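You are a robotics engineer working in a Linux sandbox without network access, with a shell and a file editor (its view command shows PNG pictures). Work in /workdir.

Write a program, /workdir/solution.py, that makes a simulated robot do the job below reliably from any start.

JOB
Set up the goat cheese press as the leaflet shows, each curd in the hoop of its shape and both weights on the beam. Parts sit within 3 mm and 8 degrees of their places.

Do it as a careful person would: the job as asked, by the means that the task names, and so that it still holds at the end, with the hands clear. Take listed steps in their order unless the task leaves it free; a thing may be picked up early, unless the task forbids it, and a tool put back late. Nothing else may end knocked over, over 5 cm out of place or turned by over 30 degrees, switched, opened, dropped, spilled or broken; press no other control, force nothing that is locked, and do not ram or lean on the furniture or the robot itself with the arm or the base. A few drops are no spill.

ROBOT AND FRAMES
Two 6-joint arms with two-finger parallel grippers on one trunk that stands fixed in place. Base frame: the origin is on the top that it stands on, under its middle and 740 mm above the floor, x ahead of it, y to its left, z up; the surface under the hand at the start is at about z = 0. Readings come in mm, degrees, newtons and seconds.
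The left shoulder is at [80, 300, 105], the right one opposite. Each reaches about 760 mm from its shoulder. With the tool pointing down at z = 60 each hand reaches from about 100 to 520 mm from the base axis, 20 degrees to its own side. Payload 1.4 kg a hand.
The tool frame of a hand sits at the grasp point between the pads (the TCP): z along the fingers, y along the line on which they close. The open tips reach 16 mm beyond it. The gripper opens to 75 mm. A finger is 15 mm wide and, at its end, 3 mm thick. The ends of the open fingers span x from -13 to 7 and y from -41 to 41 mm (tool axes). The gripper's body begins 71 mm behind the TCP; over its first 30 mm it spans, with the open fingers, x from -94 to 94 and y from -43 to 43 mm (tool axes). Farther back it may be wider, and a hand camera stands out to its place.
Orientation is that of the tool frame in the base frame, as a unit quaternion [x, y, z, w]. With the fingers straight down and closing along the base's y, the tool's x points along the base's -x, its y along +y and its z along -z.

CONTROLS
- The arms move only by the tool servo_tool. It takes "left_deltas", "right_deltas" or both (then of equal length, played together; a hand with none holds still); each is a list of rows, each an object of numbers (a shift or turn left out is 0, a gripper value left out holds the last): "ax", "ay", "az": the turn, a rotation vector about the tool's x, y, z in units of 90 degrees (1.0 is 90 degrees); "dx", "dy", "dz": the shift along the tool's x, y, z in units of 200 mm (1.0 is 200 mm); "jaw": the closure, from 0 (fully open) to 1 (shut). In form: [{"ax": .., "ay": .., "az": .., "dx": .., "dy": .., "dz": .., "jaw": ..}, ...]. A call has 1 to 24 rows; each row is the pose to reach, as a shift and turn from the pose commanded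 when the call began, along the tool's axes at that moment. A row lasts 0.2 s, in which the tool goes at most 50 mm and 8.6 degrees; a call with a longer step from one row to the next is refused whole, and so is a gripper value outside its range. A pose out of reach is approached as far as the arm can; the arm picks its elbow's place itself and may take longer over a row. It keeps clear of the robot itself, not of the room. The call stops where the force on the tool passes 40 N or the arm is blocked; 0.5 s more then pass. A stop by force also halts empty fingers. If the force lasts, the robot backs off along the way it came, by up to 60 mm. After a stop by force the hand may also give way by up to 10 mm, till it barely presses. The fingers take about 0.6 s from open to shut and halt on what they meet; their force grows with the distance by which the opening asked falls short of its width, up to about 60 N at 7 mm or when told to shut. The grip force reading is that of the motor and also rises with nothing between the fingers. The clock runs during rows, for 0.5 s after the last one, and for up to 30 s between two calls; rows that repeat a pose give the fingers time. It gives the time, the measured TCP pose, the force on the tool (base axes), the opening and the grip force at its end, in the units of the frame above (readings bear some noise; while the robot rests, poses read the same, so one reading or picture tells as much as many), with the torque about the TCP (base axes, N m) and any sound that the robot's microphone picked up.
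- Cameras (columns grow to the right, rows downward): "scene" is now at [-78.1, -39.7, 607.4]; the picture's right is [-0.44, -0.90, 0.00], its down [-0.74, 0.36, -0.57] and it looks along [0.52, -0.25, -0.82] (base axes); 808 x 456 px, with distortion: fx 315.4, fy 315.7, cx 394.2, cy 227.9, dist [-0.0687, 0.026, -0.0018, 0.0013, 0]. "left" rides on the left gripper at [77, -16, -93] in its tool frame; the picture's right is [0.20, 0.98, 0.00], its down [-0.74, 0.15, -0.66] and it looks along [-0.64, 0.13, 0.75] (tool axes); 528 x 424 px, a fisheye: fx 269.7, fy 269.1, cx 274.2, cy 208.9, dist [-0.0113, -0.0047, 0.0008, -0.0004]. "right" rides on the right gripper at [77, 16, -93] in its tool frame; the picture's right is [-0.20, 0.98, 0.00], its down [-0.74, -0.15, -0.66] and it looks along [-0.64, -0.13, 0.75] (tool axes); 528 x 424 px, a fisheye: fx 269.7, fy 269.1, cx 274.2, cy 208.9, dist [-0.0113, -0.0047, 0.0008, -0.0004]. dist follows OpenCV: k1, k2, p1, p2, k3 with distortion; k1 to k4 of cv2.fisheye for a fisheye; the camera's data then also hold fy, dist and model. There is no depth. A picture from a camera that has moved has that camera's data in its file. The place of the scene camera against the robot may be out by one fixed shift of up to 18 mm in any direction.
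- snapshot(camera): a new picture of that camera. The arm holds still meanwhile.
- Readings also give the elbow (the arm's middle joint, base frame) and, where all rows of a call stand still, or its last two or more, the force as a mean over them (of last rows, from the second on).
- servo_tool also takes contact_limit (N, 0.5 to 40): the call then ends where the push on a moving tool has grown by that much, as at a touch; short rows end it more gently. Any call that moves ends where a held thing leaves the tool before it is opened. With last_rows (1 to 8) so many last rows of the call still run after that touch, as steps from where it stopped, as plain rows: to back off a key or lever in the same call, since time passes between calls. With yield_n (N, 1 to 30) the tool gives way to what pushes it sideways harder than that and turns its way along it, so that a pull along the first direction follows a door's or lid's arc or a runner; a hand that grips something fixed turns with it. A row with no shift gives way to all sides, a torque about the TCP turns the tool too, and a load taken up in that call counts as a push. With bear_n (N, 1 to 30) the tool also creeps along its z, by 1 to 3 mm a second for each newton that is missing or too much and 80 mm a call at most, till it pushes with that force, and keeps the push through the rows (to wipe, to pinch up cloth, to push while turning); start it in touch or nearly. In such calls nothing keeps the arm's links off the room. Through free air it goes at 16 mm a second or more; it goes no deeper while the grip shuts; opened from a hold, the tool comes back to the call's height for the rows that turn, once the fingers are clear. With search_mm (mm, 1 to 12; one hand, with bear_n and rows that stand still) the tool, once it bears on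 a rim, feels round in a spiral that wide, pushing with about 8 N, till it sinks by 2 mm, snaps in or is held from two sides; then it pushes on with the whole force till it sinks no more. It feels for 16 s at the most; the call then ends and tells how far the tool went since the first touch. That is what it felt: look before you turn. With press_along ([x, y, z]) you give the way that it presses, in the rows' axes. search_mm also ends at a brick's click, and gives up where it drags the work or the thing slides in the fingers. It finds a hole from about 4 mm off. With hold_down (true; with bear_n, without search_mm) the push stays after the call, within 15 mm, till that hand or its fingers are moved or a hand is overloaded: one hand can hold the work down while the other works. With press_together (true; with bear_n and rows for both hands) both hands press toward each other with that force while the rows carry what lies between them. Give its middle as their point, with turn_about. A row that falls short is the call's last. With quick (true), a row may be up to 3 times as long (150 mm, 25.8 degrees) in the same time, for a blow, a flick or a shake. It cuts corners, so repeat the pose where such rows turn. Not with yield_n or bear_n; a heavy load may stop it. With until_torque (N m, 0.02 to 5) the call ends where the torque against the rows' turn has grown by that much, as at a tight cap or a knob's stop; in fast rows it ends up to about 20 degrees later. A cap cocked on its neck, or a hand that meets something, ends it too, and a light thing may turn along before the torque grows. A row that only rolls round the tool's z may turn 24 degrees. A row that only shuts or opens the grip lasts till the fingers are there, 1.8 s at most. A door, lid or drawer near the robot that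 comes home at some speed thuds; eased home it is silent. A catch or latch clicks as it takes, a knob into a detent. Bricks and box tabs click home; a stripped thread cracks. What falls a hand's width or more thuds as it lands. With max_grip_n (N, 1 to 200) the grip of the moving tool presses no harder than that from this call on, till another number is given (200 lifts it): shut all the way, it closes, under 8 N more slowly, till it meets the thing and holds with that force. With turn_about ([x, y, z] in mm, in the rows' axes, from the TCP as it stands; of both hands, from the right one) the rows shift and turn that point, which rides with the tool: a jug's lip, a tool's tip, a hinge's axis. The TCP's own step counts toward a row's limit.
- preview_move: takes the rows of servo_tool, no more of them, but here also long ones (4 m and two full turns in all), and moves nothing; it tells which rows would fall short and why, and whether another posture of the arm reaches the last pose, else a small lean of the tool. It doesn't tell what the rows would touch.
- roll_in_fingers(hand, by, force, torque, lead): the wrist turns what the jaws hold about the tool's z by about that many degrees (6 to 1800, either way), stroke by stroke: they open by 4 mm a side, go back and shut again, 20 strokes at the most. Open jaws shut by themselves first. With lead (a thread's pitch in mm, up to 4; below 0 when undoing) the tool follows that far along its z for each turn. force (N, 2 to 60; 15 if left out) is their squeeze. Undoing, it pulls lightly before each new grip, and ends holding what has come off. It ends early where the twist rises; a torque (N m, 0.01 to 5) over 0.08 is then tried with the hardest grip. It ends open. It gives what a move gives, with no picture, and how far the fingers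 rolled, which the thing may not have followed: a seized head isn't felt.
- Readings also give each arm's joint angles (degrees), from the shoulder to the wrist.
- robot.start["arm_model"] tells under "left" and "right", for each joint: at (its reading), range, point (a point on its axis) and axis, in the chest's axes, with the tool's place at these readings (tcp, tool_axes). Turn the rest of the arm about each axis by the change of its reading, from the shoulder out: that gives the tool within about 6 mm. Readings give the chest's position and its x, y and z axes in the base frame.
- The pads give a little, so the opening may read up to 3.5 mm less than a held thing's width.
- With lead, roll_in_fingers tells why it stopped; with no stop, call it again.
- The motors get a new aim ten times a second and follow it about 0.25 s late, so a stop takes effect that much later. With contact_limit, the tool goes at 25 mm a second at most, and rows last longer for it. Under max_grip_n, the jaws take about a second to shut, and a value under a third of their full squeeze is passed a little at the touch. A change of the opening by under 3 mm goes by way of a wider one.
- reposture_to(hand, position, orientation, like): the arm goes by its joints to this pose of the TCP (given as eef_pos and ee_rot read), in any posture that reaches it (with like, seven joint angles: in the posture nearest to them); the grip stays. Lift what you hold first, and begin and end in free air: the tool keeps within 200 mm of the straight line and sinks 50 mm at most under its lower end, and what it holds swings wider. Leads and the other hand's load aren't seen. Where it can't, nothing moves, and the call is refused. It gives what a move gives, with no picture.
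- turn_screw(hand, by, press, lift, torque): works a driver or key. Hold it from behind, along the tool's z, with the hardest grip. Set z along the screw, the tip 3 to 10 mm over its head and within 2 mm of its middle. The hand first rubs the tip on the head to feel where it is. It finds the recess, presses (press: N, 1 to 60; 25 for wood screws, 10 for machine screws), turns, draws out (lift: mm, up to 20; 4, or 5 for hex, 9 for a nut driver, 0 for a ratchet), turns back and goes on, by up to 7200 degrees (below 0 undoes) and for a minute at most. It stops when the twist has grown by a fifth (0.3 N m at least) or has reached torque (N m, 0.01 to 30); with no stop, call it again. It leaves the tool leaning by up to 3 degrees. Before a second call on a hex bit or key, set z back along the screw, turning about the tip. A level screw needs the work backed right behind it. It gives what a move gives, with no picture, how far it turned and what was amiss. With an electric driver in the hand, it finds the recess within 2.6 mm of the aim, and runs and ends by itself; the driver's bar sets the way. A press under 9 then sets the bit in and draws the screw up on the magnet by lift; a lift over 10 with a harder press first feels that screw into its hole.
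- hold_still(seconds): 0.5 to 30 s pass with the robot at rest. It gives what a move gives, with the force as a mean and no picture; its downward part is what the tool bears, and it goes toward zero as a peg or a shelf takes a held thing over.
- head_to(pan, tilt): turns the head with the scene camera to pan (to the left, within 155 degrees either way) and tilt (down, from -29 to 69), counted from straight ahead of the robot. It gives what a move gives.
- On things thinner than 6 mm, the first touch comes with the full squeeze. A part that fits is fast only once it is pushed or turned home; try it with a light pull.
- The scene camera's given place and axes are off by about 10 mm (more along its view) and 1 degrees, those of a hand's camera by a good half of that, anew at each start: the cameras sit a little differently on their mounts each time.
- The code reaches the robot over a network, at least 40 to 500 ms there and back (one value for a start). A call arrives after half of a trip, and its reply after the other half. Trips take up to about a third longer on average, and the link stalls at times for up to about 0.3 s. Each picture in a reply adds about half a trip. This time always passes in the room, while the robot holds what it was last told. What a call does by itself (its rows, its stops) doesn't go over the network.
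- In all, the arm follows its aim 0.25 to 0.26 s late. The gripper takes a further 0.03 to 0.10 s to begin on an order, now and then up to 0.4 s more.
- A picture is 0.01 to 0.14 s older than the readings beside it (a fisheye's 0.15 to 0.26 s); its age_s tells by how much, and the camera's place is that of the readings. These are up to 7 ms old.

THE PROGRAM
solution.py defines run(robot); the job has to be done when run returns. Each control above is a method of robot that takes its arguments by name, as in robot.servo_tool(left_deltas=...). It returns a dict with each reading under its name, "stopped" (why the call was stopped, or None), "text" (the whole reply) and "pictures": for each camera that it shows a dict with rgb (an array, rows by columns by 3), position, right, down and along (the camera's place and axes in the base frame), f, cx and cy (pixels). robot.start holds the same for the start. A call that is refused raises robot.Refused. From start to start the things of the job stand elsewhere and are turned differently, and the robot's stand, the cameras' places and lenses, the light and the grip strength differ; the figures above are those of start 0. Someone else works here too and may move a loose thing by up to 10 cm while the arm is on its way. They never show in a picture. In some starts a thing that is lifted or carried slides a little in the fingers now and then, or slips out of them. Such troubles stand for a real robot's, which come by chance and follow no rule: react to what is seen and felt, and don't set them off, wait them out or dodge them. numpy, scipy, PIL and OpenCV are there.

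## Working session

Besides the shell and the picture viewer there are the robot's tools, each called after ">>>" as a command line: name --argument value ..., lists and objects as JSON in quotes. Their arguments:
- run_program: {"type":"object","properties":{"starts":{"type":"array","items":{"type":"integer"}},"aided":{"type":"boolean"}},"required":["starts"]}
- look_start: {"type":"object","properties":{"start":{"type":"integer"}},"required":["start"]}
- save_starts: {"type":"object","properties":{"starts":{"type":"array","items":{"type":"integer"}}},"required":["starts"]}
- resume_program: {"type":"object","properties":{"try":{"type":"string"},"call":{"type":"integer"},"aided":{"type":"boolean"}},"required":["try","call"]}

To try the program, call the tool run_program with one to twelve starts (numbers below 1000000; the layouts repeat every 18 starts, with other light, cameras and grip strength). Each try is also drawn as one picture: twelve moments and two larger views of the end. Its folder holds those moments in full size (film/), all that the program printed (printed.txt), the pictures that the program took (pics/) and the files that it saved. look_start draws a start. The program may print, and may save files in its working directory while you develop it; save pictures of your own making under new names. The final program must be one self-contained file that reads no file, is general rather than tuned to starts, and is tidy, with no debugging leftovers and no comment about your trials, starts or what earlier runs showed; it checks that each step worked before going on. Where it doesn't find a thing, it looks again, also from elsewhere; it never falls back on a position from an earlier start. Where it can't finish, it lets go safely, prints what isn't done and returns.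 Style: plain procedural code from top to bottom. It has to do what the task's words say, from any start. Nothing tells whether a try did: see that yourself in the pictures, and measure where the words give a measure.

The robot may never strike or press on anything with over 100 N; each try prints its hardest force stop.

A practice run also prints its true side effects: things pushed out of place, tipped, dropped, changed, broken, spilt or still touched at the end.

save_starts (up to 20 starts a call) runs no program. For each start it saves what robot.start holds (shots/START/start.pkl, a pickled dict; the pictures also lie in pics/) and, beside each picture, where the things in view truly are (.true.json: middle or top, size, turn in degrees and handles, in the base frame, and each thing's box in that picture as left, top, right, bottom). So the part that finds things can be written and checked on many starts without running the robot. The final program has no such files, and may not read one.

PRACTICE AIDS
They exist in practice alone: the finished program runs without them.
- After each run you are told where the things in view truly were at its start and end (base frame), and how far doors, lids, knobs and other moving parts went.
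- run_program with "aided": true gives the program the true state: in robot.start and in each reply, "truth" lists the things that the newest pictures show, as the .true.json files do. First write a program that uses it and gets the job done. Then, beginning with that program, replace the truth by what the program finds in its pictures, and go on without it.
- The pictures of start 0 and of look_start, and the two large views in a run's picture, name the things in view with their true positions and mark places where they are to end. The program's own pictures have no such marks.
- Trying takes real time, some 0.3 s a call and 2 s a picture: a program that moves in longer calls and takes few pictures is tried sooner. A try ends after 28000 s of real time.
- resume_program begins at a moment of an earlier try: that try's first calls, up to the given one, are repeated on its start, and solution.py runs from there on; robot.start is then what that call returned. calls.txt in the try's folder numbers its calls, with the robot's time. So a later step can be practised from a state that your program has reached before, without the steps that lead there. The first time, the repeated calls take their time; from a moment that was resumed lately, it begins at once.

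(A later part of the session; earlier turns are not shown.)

>>> run_program --starts '[136,137,138,139,140,141,142,143,144,145,146,147]'

```text
start 136: the program ran to its end; ended at 1028 s after 600 calls; force stops 0; side effects: none; picture: runs/026_start136/film.png
truly, at the start (base frame, mm): cheese press base middle [255.0, -268.0, 76.0], turned -92.0 degrees; whey tray middle [481.0, -98.0, 8.0], turned -82.0 degrees; round drain plate middle [247.0, -52.0, 8.0], turned -87.0 degrees; round cheese hoop middle [246.0, -622.0, 25.0], turned -88.0 degrees; round curd middle [272.0, -720.0, 23.0], turned -85.0 degrees; round follower middle [354.0, 70.0, 20.0], turned -110.0 degrees; oval drain plate middle [232.0, -505.0, 8.0], turned -84.0 degrees; oval cheese hoop middle [149.0, -26.0, 25.0], turned -99.0 degrees; oval curd middle [357.0, -723.0, 23.0], turned -101.0 degrees; oval follower middle [344.0, -584.0, 20.0], turned -87.0 degrees; square drain plate middle [356.0, -51.0, 8.0], turned -108.0 degrees; square cheese hoop middle [330.0, -507.0, 25.0], turned -99.0 degrees; square curd middle [187.0, -717.0, 23.0], turned -88.0 degrees; square follower middle [383.0, 163.0, 20.0], turned -85.0 degrees; press beam middle [440.0, -427.0, 20.0], turned -87.0 degrees; iron weight middle [518.0, 87.0, 16.0], turned -119.0 degrees
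truly, at the end (base frame, mm): cheese press base middle [255.0, -268.0, 76.0], turned -92.0 degrees; whey tray middle [254.0, -267.0, 29.0], turned -92.0 degrees; round drain plate middle [257.0, -190.0, 33.0], turned 165.0 degrees; round cheese hoop middle [257.0, -190.0, 58.0], turned -59.0 degrees; round follower middle [257.0, -190.0, 91.0], turned -132.0 degrees; oval drain plate middle [255.0, -269.0, 33.0], turned 88.0 degrees; oval cheese hoop middle [254.0, -269.0, 58.0], turned -92.0 degrees; oval follower middle [254.0, -270.0, 91.0], turned -92.0 degrees; square drain plate middle [252.0, -345.0, 33.0], turned 178.0 degrees; square cheese hoop middle [253.0, -345.0, 58.0], turned -2.0 degrees; square follower middle [254.0, -345.0, 91.0], turned 178.0 degrees; press beam middle [255.0, -268.0, 131.0], turned 89.0 degrees; iron weight middle [254.0, -313.0, 142.0], turned -163.0 degrees; iron weight middle [255.0, -223.0, 142.0], turned -62.0 degrees; cheese press leaflet middle [683.0, -99.0, 133.0], turned -93.0 degrees
square hoop: put down to be taken anew
square curd: slipped out of the fingers

start 137: the program ran to its end; ended at 296 s after 164 calls; force stops 0; side effects: none; picture: runs/026_start137/film.png
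truly, at the start (base frame, mm): cheese press base middle [282.0, -281.0, 76.0], turned -94.0 degrees; whey tray middle [464.0, -98.0, 8.0], turned -98.0 degrees; round drain plate middle [241.0, -56.0, 8.0], turned -97.0 degrees; round cheese hoop middle [336.0, -519.0, 25.0], turned -88.0 degrees; round curd middle [367.0, -730.0, 23.0], turned -70.0 degrees; round follower middle [343.0, 15.0, 20.0], turned -114.0 degrees; oval drain plate middle [153.0, -451.0, 8.0], turned -115.0 degrees; oval cheese hoop middle [269.0, 38.0, 25.0], turned -90.0 degrees; oval curd middle [450.0, -711.0, 23.0], turned -86.0 degrees; oval follower middle [290.0, -604.0, 20.0], turned -102.0 degrees; square drain plate middle [353.0, -66.0, 8.0], turned -88.0 degrees; square cheese hoop middle [239.0, -508.0, 25.0], turned -123.0 degrees; square curd middle [284.0, -748.0, 23.0], turned -73.0 degrees; square follower middle [343.0, 109.0, 20.0], turned -56.0 degrees; press beam middle [480.0, -461.0, 20.0], turned -90.0 degrees; iron weight middle [442.0, 121.0, 16.0], turned -80.0 degrees
truly, at the end (base frame, mm): cheese press base middle [282.0, -281.0, 76.0], turned -94.0 degrees; whey tray middle [281.0, -280.0, 30.0], turned -94.0 degrees; round drain plate middle [287.0, -202.0, 34.0], turned 160.0 degrees; round follower middle [343.0, 15.0, 20.0], turned -114.0 degrees; oval drain plate middle [98.0, -378.0, 8.0], turned -116.0 degrees; oval cheese hoop middle [269.0, 38.0, 25.0], turned -90.0 degrees; square drain plate middle [276.0, -358.0, 34.0], turned 176.0 degrees; square curd middle [284.0, -748.0, 23.0], turned -73.0 degrees; square follower middle [343.0, 109.0, 20.0], turned -56.0 degrees; press beam middle [480.0, -461.0, 20.0], turned -90.0 degrees;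 iron weight middle [442.0, 121.0, 16.0], turned -80.0 degrees; iron weight middle [552.0, -401.0, 16.0], turned -80.0 degrees; cheese press leaflet middle [658.0, -62.0, 133.0], turned -94.0 degrees
oval plate: not taken up
oval plate: not taken up
oval plate: not taken up
oval plate: not taken up
oval plate: not taken up
oval plate: not taken up
oval plate: not taken up
Not done: oval plate, square hoop, round hoop, oval hoop, square curd, round curd, oval curd, square follower, round follower, oval follower, beam, first weight, second weight

start 138: the program ran to its end; ended at 930 s after 523 calls; force stops 0; side effects: none; picture: runs/026_start138/film.png
truly, at the start (base frame, mm): cheese press base middle [259.0, -285.0, 76.0], turned -94.0 degrees; whey tray middle [481.0, -99.0, 8.0], turned -89.0 degrees; round drain plate middle [153.0, -54.0, 8.0], turned -52.0 degrees; round cheese hoop middle [176.0, -612.0, 25.0], turned -73.0 degrees; round curd middle [280.0, -727.0, 23.0], turned -84.0 degrees; round follower middle [272.0, 28.0, 20.0], turned -94.0 degrees; oval drain plate middle [223.0, -516.0, 8.0], turned -91.0 degrees; oval cheese hoop middle [167.0, 49.0, 25.0], turned -91.0 degrees; oval curd middle [365.0, -729.0, 23.0], turned -100.0 degrees; oval follower middle [323.0, -609.0, 20.0], turned -92.0 degrees; square drain plate middle [345.0, -49.0, 8.0], turned -85.0 degrees; square cheese hoop middle [327.0, -517.0, 25.0], turned -95.0 degrees; square curd middle [195.0, -726.0, 23.0], turned -87.0 degrees; square follower middle [227.0, 152.0, 20.0], turned -84.0 degrees; press beam middle [445.0, -415.0, 20.0], turned -98.0 degrees; iron weight middle [461.0, 77.0, 16.0], turned -61.0 degrees
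truly, at the end (base frame, mm): cheese press base middle [202.0, -286.0, 76.0], turned -94.0 degrees; whey tray middle [201.0, -287.0, 29.0], turned -93.0 degrees; round drain plate middle [206.0, -209.0, 33.0], turned 179.0 degrees; round cheese hoop middle [206.0, -209.0, 58.0], turned -31.0 degrees; round follower middle [207.0, -209.0, 91.0], turned -145.0 degrees; oval drain plate middle [201.0, -287.0, 33.0], turned 86.0 degrees; oval cheese hoop middle [201.0, -287.0, 58.0], turned -94.0 degrees; oval follower middle [201.0, -287.0, 91.0], turned -93.0 degrees; square drain plate middle [196.0, -364.0, 33.0], turned 176.0 degrees; square cheese hoop middle [196.0, -364.0, 58.0], turned -4.0 degrees; square follower middle [196.0, -364.0, 91.0], turned -4.0 degrees; press beam middle [202.0, -287.0, 131.0], turned 86.0 degrees; iron weight middle [198.0, -331.0, 142.0], turned -132.0 degrees; iron weight middle [205.0, -241.0, 142.0], turned -41.0 degrees; cheese press leaflet middle [677.0, -8.0, 133.0], turned -88.0 degrees
second weight: slipped out of the fingers

start 139: the program ran to its end; ended at 1013 s after 540 calls; force stops 0; side effects: none; picture: runs/026_start139/film.png
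truly, at the start (base frame, mm): cheese press base middle [275.0, -288.0, 76.0], turned -83.0 degrees; whey tray middle [459.0, -128.0, 8.0], turned -86.0 degrees; round drain plate middle [228.0, -63.0, 8.0], turned -90.0 degrees; round cheese hoop middle [256.0, -614.0, 25.0], turned -95.0 degrees; round curd middle [371.0, -730.0, 23.0], turned -93.0 degrees; round follower middle [236.0, 21.0, 20.0], turned -50.0 degrees; oval drain plate middle [145.0, -410.0, 8.0], turned -88.0 degrees; oval cheese hoop middle [138.0, 13.0, 25.0], turned -84.0 degrees; oval curd middle [454.0, -744.0, 23.0], turned -109.0 degrees; oval follower middle [257.0, -530.0, 20.0], turned -86.0 degrees; square drain plate middle [353.0, -60.0, 8.0], turned -74.0 degrees; square cheese hoop middle [345.0, -494.0, 25.0], turned -88.0 degrees; square curd middle [287.0, -715.0, 23.0], turned -96.0 degrees; square follower middle [353.0, 123.0, 20.0], turned -113.0 degrees; press beam middle [463.0, -449.0, 20.0], turned -95.0 degrees; iron weight middle [478.0, 67.0, 16.0], turned -67.0 degrees
truly, at the end (base frame, mm): cheese press base middle [275.0, -288.0, 76.0], turned -83.0 degrees; whey tray middle [274.0, -288.0, 29.0], turned -83.0 degrees; round drain plate middle [265.0, -210.0, 33.0], turned 174.0 degrees; round cheese hoop middle [266.0, -210.0, 58.0], turned -57.0 degrees; round follower middle [266.0, -210.0, 91.0], turned -86.0 degrees; oval drain plate middle [275.0, -289.0, 33.0], turned 97.0 degrees; oval cheese hoop middle [275.0, -289.0, 58.0], turned 97.0 degrees; oval follower middle [275.0, -289.0, 91.0], turned -82.0 degrees; square drain plate middle [283.0, -365.0, 33.0], turned -174.0 degrees; square cheese hoop middle [284.0, -365.0, 58.0], turned 6.0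 degrees; square follower middle [285.0, -365.0, 91.0], turned -174.0 degrees; press beam middle [275.0, -288.0, 131.0], turned -83.0 degrees; iron weight middle [269.0, -243.0, 142.0], turned -96.0 degrees; iron weight middle [280.0, -332.0, 142.0], turned -79.0 degrees; cheese press leaflet middle [642.0, -40.0, 133.0], turned -94.0 degrees
square curd: slipped out of the fingers
square curd: no longer where it was seen

start 140: the program ran to its end; ended at 950 s after 577 calls; force stops 0; side effects: none; picture: runs/026_start140/film.png
truly, at the start (base frame, mm): cheese press base middle [289.0, -292.0, 76.0], turned -88.0 degrees; whey tray middle [502.0, -136.0, 8.0], turned -87.0 degrees; round drain plate middle [161.0, -44.0, 8.0], turned -114.0 degrees; round cheese hoop middle [277.0, -593.0, 25.0], turned -96.0 degrees; round curd middle [308.0, -745.0, 23.0], turned -79.0 degrees; round follower middle [326.0, 32.0, 20.0], turned -86.0 degrees; oval drain plate middle [173.0, -466.0, 8.0], turned -114.0 degrees; oval cheese hoop middle [230.0, 60.0, 25.0], turned -128.0 degrees; oval curd middle [393.0, -739.0, 23.0], turned -95.0 degrees; oval follower middle [350.0, -593.0, 20.0], turned -94.0 degrees; square drain plate middle [355.0, -68.0, 8.0], turned -102.0 degrees; square cheese hoop middle [274.0, -511.0, 25.0], turned -72.0 degrees; square curd middle [223.0, -750.0, 23.0], turned -82.0 degrees; square follower middle [422.0, 63.0, 20.0], turned -56.0 degrees; press beam middle [442.0, -436.0, 20.0], turned -84.0 degrees; iron weight middle [528.0, 75.0, 16.0], turned -80.0 degrees
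truly, at the end (base frame, mm): cheese press base middle [289.0, -292.0, 76.0], turned -88.0 degrees; whey tray middle [289.0, -292.0, 29.0], turned -88.0 degrees; round drain plate middle [286.0, -214.0, 33.0], turned 142.0 degrees; round cheese hoop middle [286.0, -214.0, 58.0], turned -71.0 degrees; round follower middle [286.0, -214.0, 91.0], turned -126.0 degrees; oval drain plate middle [288.0, -293.0, 33.0], turned 92.0 degrees; oval cheese hoop middle [288.0, -293.0, 58.0], turned -88.0 degrees; oval follower middle [288.0, -293.0, 91.0], turned -89.0 degrees; square drain plate middle [291.0, -370.0, 33.0], turned -179.0 degrees; square cheese hoop middle [291.0, -369.0, 58.0], turned 91.0 degrees; square follower middle [292.0, -369.0, 91.0], turned -89.0 degrees; press beam middle [289.0, -292.0, 131.0], turned -88.0 degrees; iron weight middle [290.0, -337.0, 142.0], turned -126.0 degrees; iron weight middle [286.0, -248.0, 142.0], turned -88.0 degrees; cheese press leaflet middle [679.0, -118.0, 133.0], turned -89.0 degrees

start 141: the program ran to its end; ended at 1106 s after 620 calls; force stops 0; side effects: none; picture: runs/026_start141/film.png
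truly, at the start (base frame, mm): cheese press base middle [271.0, -282.0, 76.0], turned -76.0 degrees; whey tray middle [461.0, -165.0, 8.0], turned -80.0 degrees; round drain plate middle [249.0, -54.0, 8.0], turned -106.0 degrees; round cheese hoop middle [177.0, -552.0, 25.0], turned -99.0 degrees; round curd middle [302.0, -745.0, 23.0], turned -109.0 degrees; round follower middle [247.0, 33.0, 20.0], turned -56.0 degrees; oval drain plate middle [262.0, -511.0, 8.0], turned -115.0 degrees; oval cheese hoop middle [146.0, 12.0, 25.0], turned -65.0 degrees; oval curd middle [378.0, -782.0, 23.0], turned -125.0 degrees; oval follower middle [350.0, -600.0, 20.0], turned -95.0 degrees; square drain plate middle [341.0, -41.0, 8.0], turned -83.0 degrees; square cheese hoop middle [360.0, -502.0, 25.0], turned -90.0 degrees; square curd middle [225.0, -708.0, 23.0], turned -112.0 degrees; square follower middle [345.0, 114.0, 20.0], turned -64.0 degrees; press beam middle [430.0, -469.0, 20.0], turned -89.0 degrees; iron weight middle [436.0, 51.0, 16.0], turned -86.0 degrees
truly, at the end (base frame, mm): cheese press base middle [271.0, -282.0, 76.0], turned -76.0 degrees; whey tray middle [271.0, -282.0, 29.0], turned -76.0 degrees; round drain plate middle [252.0, -206.0, 33.0], turned 167.0 degrees; round cheese hoop middle [252.0, -206.0, 58.0], turned -47.0 degrees; round follower middle [252.0, -207.0, 91.0], turned -88.0 degrees; oval drain plate middle [271.0, -283.0, 33.0], turned 105.0 degrees; oval cheese hoop middle [271.0, -283.0, 58.0], turned 105.0 degrees; oval follower middle [271.0, -283.0, 91.0], turned -75.0 degrees; square drain plate middle [290.0, -358.0, 33.0], turned -167.0 degrees; square cheese hoop middle [290.0, -358.0, 58.0], turned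 103.0 degrees; square follower middle [290.0, -359.0, 91.0], turned -167.0 degrees; press beam middle [271.0, -281.0, 131.0], turned -76.0 degrees; iron weight middle [281.0, -326.0, 142.0], turned -124.0 degrees; iron weight middle [259.0, -238.0, 142.0], turned -31.0 degrees; cheese press leaflet middle [680.0, -32.0, 133.0], turned -87.0 degrees
square hoop: put down to be taken anew

start 142: the program ran to its end; ended at 906 s after 530 calls; force stops 0; side effects: none; picture: runs/026_start142/film.png
truly, at the start (base frame, mm): cheese press base middle [312.0, -269.0, 76.0], turned -92.0 degrees; whey tray middle [447.0, -96.0, 8.0], turned -90.0 degrees; round drain plate middle [217.0, -57.0, 8.0], turned -87.0 degrees; round cheese hoop middle [142.0, -543.0, 25.0], turned -121.0 degrees; round curd middle [344.0, -726.0, 23.0], turned -84.0 degrees; round follower middle [342.0, 46.0, 20.0], turned -108.0 degrees; oval drain plate middle [158.0, -449.0, 8.0], turned -103.0 degrees; oval cheese hoop middle [243.0, 46.0, 25.0], turned -109.0 degrees; oval curd middle [429.0, -728.0, 23.0], turned -100.0 degrees; oval follower middle [328.0, -584.0, 20.0], turned -97.0 degrees; square drain plate middle [339.0, -41.0, 8.0], turned -86.0 degrees; square cheese hoop middle [285.0, -480.0, 25.0], turned -89.0 degrees; square curd middle [259.0, -724.0, 23.0], turned -87.0 degrees; square follower middle [311.0, 173.0, 20.0], turned -81.0 degrees; press beam middle [460.0, -457.0, 20.0], turned -85.0 degrees; iron weight middle [450.0, 109.0, 16.0], turned -56.0 degrees
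truly, at the end (base frame, mm): cheese press base middle [312.0, -269.0, 76.0], turned -92.0 degrees; whey tray middle [312.0, -270.0, 29.0], turned -92.0 degrees; round drain plate middle [316.0, -192.0, 33.0], turned 160.0 degrees; round cheese hoop middle [315.0, -192.0, 58.0], turned -81.0 degrees; round follower middle [315.0, -192.0, 91.0], turned -128.0 degrees; oval drain plate middle [312.0, -271.0, 33.0], turned 88.0 degrees; oval cheese hoop middle [312.0, -271.0, 58.0], turned -92.0 degrees; oval follower middle [312.0, -271.0, 91.0], turned -92.0 degrees; square drain plate middle [309.0, -348.0, 33.0], turned 177.0 degrees; square cheese hoop middle [309.0, -347.0, 58.0], turned -3.0 degrees; square follower middle [309.0, -348.0, 91.0], turned 177.0 degrees; press beam middle [312.0, -270.0, 131.0], turned 88.0 degrees; iron weight middle [310.0, -315.0, 142.0], turned -103.0 degrees; iron weight middle [313.0, -225.0, 142.0], turned -56.0 degrees; cheese press leaflet middle [633.0, -98.0, 133.0], turned -87.0 degrees
oval hoop: slipped out of the fingers

start 143: the program ran to its end; ended at 946 s after 505 calls; force stops 0; side effects: none; picture: runs/026_start143/film.png
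truly, at the start (base frame, mm): cheese press base middle [282.0, -291.0, 76.0], turned -82.0 degrees; whey tray middle [453.0, -115.0, 8.0], turned -89.0 degrees; round drain plate middle [150.0, -102.0, 8.0], turned -100.0 degrees; round cheese hoop middle [274.0, -597.0, 25.0], turned -72.0 degrees; round curd middle [278.0, -750.0, 23.0], turned -66.0 degrees; round follower middle [336.0, 45.0, 20.0], turned -81.0 degrees; oval drain plate middle [187.0, -538.0, 8.0], turned -99.0 degrees; oval cheese hoop middle [162.0, 23.0, 25.0], turned -69.0 degrees; oval curd middle [359.0, -725.0, 23.0], turned -82.0 degrees; oval follower middle [371.0, -601.0, 20.0], turned -87.0 degrees; square drain plate middle [346.0, -49.0, 8.0], turned -92.0 degrees; square cheese hoop middle [377.0, -515.0, 25.0], turned -113.0 degrees; square curd middle [197.0, -774.0, 23.0], turned -69.0 degrees; square follower middle [292.0, 180.0, 20.0], turned -65.0 degrees; press beam middle [468.0, -467.0, 20.0], turned -95.0 degrees; iron weight middle [477.0, 63.0, 16.0], turned -87.0 degrees
truly, at the end (base frame, mm): cheese press base middle [282.0, -291.0, 76.0], turned -82.0 degrees; whey tray middle [282.0, -291.0, 29.0], turned -81.0 degrees; round drain plate middle [271.0, -214.0, 33.0], turned 154.0 degrees; round cheese hoop middle [271.0, -214.0, 58.0], turned -46.0 degrees; round follower middle [271.0, -215.0, 91.0], turned -108.0 degrees; oval drain plate middle [282.0, -291.0, 33.0], turned -82.0 degrees; oval cheese hoop middle [282.0, -291.0, 58.0], turned 98.0 degrees; oval curd middle [282.0, -292.0, 56.0], turned -82.0 degrees; oval follower middle [283.0, -291.0, 91.0], turned -82.0 degrees; square drain plate middle [293.0, -368.0, 33.0], turned -171.0 degrees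; square cheese hoop middle [293.0, -369.0, 58.0], turned 99.0 degrees; square follower middle [294.0, -369.0, 91.0], turned -171.0 degrees; press beam middle [282.0, -290.0, 131.0], turned -82.0 degrees; iron weight middle [288.0, -335.0, 142.0], turned -135.0 degrees; iron weight middle [275.0, -246.0, 142.0], turned -47.0 degrees; cheese press leaflet middle [648.0, -66.0, 133.0], turned -84.0 degrees

start 144: the program ran to its end; ended at 939 s after 580 calls; force stops 0; side effects: none; picture: runs/026_start144/film.png
truly, at the start (base frame, mm): cheese press base middle [310.0, -290.0, 76.0], turned -96.0 degrees; whey tray middle [452.0, -115.0, 8.0], turned -89.0 degrees; round drain plate middle [244.0, -54.0, 8.0], turned -67.0 degrees; round cheese hoop middle [137.0, -471.0, 25.0], turned -114.0 degrees; round curd middle [317.0, -724.0, 23.0], turned -87.0 degrees; round follower middle [337.0, 66.0, 20.0], turned -71.0 degrees; oval drain plate middle [239.0, -512.0, 8.0], turned -73.0 degrees; oval cheese hoop middle [231.0, 61.0, 25.0], turned -82.0 degrees; oval curd middle [402.0, -730.0, 23.0], turned -103.0 degrees; oval follower middle [352.0, -586.0, 20.0], turned -73.0 degrees; square drain plate middle [355.0, -68.0, 8.0], turned -84.0 degrees; square cheese hoop middle [357.0, -502.0, 25.0], turned -96.0 degrees; square curd middle [232.0, -719.0, 23.0], turned -90.0 degrees; square follower middle [316.0, 176.0, 20.0], turned -109.0 degrees; press beam middle [436.0, -454.0, 20.0], turned -87.0 degrees; iron weight middle [459.0, 63.0, 16.0], turned -102.0 degrees
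truly, at the end (base frame, mm): cheese press base middle [260.0, -265.0, 76.0], turned -94.0 degrees; whey tray middle [260.0, -265.0, 29.0], turned -93.0 degrees; round drain plate middle [265.0, -187.0, 33.0], turned -177.0 degrees; round cheese hoop middle [265.0, -187.0, 58.0], turned -71.0 degrees; round follower middle [266.0, -188.0, 91.0], turned -96.0 degrees; oval drain plate middle [260.0, -267.0, 33.0], turned 87.0 degrees; oval cheese hoop middle [260.0, -267.0, 58.0], turned -93.0 degrees; oval follower middle [260.0, -267.0, 91.0], turned -93.0 degrees; square drain plate middle [255.0, -343.0, 33.0], turned 177.0 degrees; square cheese hoop middle [255.0, -344.0, 58.0], turned 86.0 degrees; square follower middle [256.0, -344.0, 91.0], turned 176.0 degrees; press beam middle [260.0, -266.0, 131.0], turned 87.0 degrees; iron weight middle [262.0, -221.0, 142.0], turned -118.0 degrees; iron weight middle [256.0, -311.0, 142.0], turned -110.0 degrees; cheese press leaflet middle [690.0, -133.0, 133.0], turned -90.0 degrees
round curd: slipped out of the fingers

start 145: the program ran to its end; ended at 903 s after 538 calls; force stops 0; side effects: none; picture: runs/026_start145/film.png
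truly, at the start (base frame, mm): cheese press base middle [279.0, -271.0, 76.0], turned -85.0 degrees; whey tray middle [450.0, -101.0, 8.0], turned -87.0 degrees; round drain plate middle [257.0, -45.0, 8.0], turned -85.0 degrees; round cheese hoop middle [255.0, -622.0, 25.0], turned -103.0 degrees; round curd middle [437.0, -707.0, 23.0], turned -77.0 degrees; round follower middle [263.0, 81.0, 20.0], turned -96.0 degrees; oval drain plate middle [161.0, -508.0, 8.0], turned -79.0 degrees; oval cheese hoop middle [187.0, 33.0, 25.0], turned -88.0 degrees; oval curd middle [522.0, -698.0, 23.0], turned -93.0 degrees; oval follower middle [334.0, -601.0, 20.0], turned -99.0 degrees; square drain plate middle [340.0, -38.0, 8.0], turned -90.0 degrees; square cheese hoop middle [311.0, -522.0, 25.0], turned -82.0 degrees; square curd middle [353.0, -717.0, 23.0], turned -80.0 degrees; square follower middle [271.0, 173.0, 20.0], turned -118.0 degrees; press beam middle [439.0, -421.0, 20.0], turned -92.0 degrees; iron weight middle [444.0, 95.0, 16.0], turned -56.0 degrees
truly, at the end (base frame, mm): cheese press base middle [279.0, -271.0, 76.0], turned -85.0 degrees; whey tray middle [278.0, -271.0, 29.0], turned -85.0 degrees; round drain plate middle [272.0, -193.0, 33.0], turned -177.0 degrees; round cheese hoop middle [272.0, -194.0, 58.0], turned -43.0 degrees; round follower middle [272.0, -193.0, 91.0], turned -141.0 degrees; oval drain plate middle [278.0, -272.0, 33.0], turned 95.0 degrees; oval cheese hoop middle [279.0, -272.0, 58.0], turned 95.0 degrees; oval follower middle [278.0, -272.0, 91.0], turned -85.0 degrees; square drain plate middle [284.0, -348.0, 33.0], turned -175.0 degrees; square cheese hoop middle [285.0, -348.0, 58.0], turned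 5.0 degrees; square follower middle [285.0, -349.0, 91.0], turned -175.0 degrees; press beam middle [280.0, -270.0, 131.0], turned -85.0 degrees; iron weight middle [283.0, -315.0, 142.0], turned -117.0 degrees; iron weight middle [275.0, -226.0, 142.0], turned -30.0 degrees; cheese press leaflet middle [648.0, -56.0, 133.0], turned -98.0 degrees

start 146: the program ran to its end; ended at 920 s after 528 calls; force stops 0; side effects: none; picture: runs/026_start146/film.png
truly, at the start (base frame, mm): cheese press base middle [317.0, -296.0, 76.0], turned -90.0 degrees; whey tray middle [455.0, -119.0, 8.0], turned -93.0 degrees; round drain plate middle [159.0, -110.0, 8.0], turned -97.0 degrees; round cheese hoop middle [199.0, -617.0, 25.0], turned -51.0 degrees; round curd middle [414.0, -734.0, 23.0], turned -95.0 degrees; round follower middle [265.0, 51.0, 20.0], turned -90.0 degrees; oval drain plate middle [187.0, -435.0, 8.0], turned -78.0 degrees; oval cheese hoop middle [176.0, 62.0, 25.0], turned -108.0 degrees; oval curd middle [497.0, -751.0, 23.0], turned -111.0 degrees; oval follower middle [325.0, -608.0, 20.0], turned -82.0 degrees; square drain plate middle [337.0, -60.0, 8.0], turned -91.0 degrees; square cheese hoop middle [330.0, -511.0, 25.0], turned -76.0 degrees; square follower middle [369.0, 117.0, 20.0], turned -88.0 degrees; press beam middle [443.0, -437.0, 20.0], turned -84.0 degrees; iron weight middle [467.0, 111.0, 16.0], turned -104.0 degrees; iron weight middle [560.0, -409.0, 16.0], turned -114.0 degrees
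truly, at the end (base frame, mm): cheese press base middle [317.0, -296.0, 76.0], turned -90.0 degrees; whey tray middle [317.0, -297.0, 29.0], turned -90.0 degrees; round drain plate middle [317.0, -219.0, 33.0], turned 155.0 degrees; round cheese hoop middle [317.0, -218.0, 58.0], turned -21.0 degrees; round follower middle [317.0, -219.0, 91.0], turned -134.0 degrees; oval drain plate middle [318.0, -298.0, 33.0], turned 89.0 degrees; oval cheese hoop middle [317.0, -298.0, 58.0], turned -91.0 degrees; oval follower middle [317.0, -297.0, 91.0], turned -91.0 degrees; square drain plate middle [317.0, -375.0, 33.0], turned -180.0 degrees; square cheese hoop middle [317.0, -374.0, 58.0], turned 0.0 degrees; square follower middle [317.0, -375.0, 91.0], turned -180.0 degrees; press beam middle [318.0, -296.0, 131.0], turned -90.0 degrees; iron weight middle [317.0, -341.0, 142.0], turned -157.0 degrees; iron weight middle [317.0, -251.0, 142.0], turned -92.0 degrees; cheese press leaflet middle [660.0, -120.0, 133.0], turned -82.0 degrees

start 147: the program ran to its end; ended at 1197 s after 554 calls; force stops 0; side effects: none; picture: runs/026_start147/film.png
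truly, at the start (base frame, mm): cheese press base middle [308.0, -272.0, 76.0], turned -92.0 degrees; whey tray middle [456.0, -132.0, 8.0], turned -97.0 degrees; round drain plate middle [177.0, -150.0, 8.0], turned -58.0 degrees; round cheese hoop middle [183.0, -558.0, 25.0], turned -97.0 degrees; round curd middle [305.0, -734.0, 23.0], turned -75.0 degrees; round follower middle [346.0, 34.0, 20.0], turned -103.0 degrees; oval drain plate middle [163.0, -464.0, 8.0], turned -79.0 degrees; oval cheese hoop middle [231.0, 56.0, 25.0], turned -127.0 degrees; oval curd middle [389.0, -722.0, 23.0], turned -91.0 degrees; oval follower middle [256.0, -590.0, 20.0], turned -103.0 degrees; square drain plate middle [347.0, -53.0, 8.0], turned -82.0 degrees; square cheese hoop middle [341.0, -501.0, 25.0], turned -70.0 degrees; square curd middle [221.0, -745.0, 23.0], turned -78.0 degrees; square follower middle [355.0, 154.0, 20.0], turned -106.0 degrees; press beam middle [453.0, -485.0, 20.0], turned -81.0 degrees; iron weight middle [441.0, 96.0, 16.0], turned -72.0 degrees
truly, at the end (base frame, mm): cheese press base middle [308.0, -272.0, 76.0], turned -92.0 degrees; whey tray middle [307.0, -272.0, 29.0], turned -92.0 degrees; round drain plate middle [310.0, -194.0, 33.0], turned -155.0 degrees; round cheese hoop middle [310.0, -194.0, 58.0], turned -64.0 degrees; round follower middle [310.0, -194.0, 91.0], turned -120.0 degrees; oval drain plate middle [307.0, -273.0, 33.0], turned 88.0 degrees; oval cheese hoop middle [307.0, -272.0, 58.0], turned -92.0 degrees; oval follower middle [307.0, -273.0, 91.0], turned -92.0 degrees; square drain plate middle [305.0, -350.0, 33.0], turned 178.0 degrees; square cheese hoop middle [305.0, -350.0, 58.0], turned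 -3.0 degrees; square follower middle [305.0, -350.0, 91.0], turned 177.0 degrees; press beam middle [309.0, -273.0, 131.0], turned 88.0 degrees; iron weight middle [306.0, -318.0, 142.0], turned -127.0 degrees; iron weight middle [309.0, -228.0, 142.0], turned -74.0 degrees; cheese press leaflet middle [648.0, -122.0, 133.0], turned -93.0 degrees
round curd: slipped out of the fingers
```

```bash
cd /workdir; ls; ls dev; cat runs/026_start137/printed.txt | head -50; cmp solution.py dev/old3/solution_024.py || ls old3
```

```text
dev
old2
old3
pics
runs
shots
solution.py
start0
v
__pycache__
ba.py
ba0.pkl
ba1.pkl
ba2.py
ba3.pkl
ba3.py
bias.py
bias2.py
bias3.py
build.py
col.py
curdcases.pkl
d1.py
d2.py
d3.py
dbg.py
e1.py
e2.py
e3.py
e4.py
e5.py
e9.py
ed.py
err.py
fing.py
kin.py
lg.sh
lib0.py
lint.py
lk.py
meas19.py
meas20.py
moved.py
nominal.py
old1
p1_geom.py
p2_see.py
p3_plan.py
p4_job.py
rect.py
rep.sh
rival.pkl
show.py
stub.py
stub_cheat.py
stub_off.py
stub_redo.py
stub_res.py
t_beam.py
t_beam2.py
t_board.py
t_board2.py
t_carry.py
t_curd.py
t_ends.py
t_far.py
t_graze.py
t_leaf.py
t_leaf2.py
t_leaf3.py
t_lg.py
t_look.py
t_near.py
t_plan.py
t_replay.py
t_rival.py
t_search.py
t_seat.py
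t_see.py
t_shape.py
t_tray.py
t_way.py
t_x.py
tails.py
tray_b.py
tri.py
vis0.py
vis1.py
w32.pkl
z2.py
zoom.py
oval plate: not taken up
oval plate: not taken up
oval plate: not taken up
oval plate: not taken up
oval plate: not taken up
oval plate: not taken up
oval plate: not taken up
Not done: oval plate, square hoop, round hoop, oval hoop, square curd, round curd, oval curd, square follower, round follower, oval follower, beam, first weight, second weight
p1_geom.py
p2_see.py
p3_plan.py
p4_job.py
solution_015.py
solution_016.py
solution_018.py
solution_020.py
solution_021.py
solution_022.py
solution_023.py
solution_024.py
src022cmp: dev/old3/solution_024.py: No such file or directory
```

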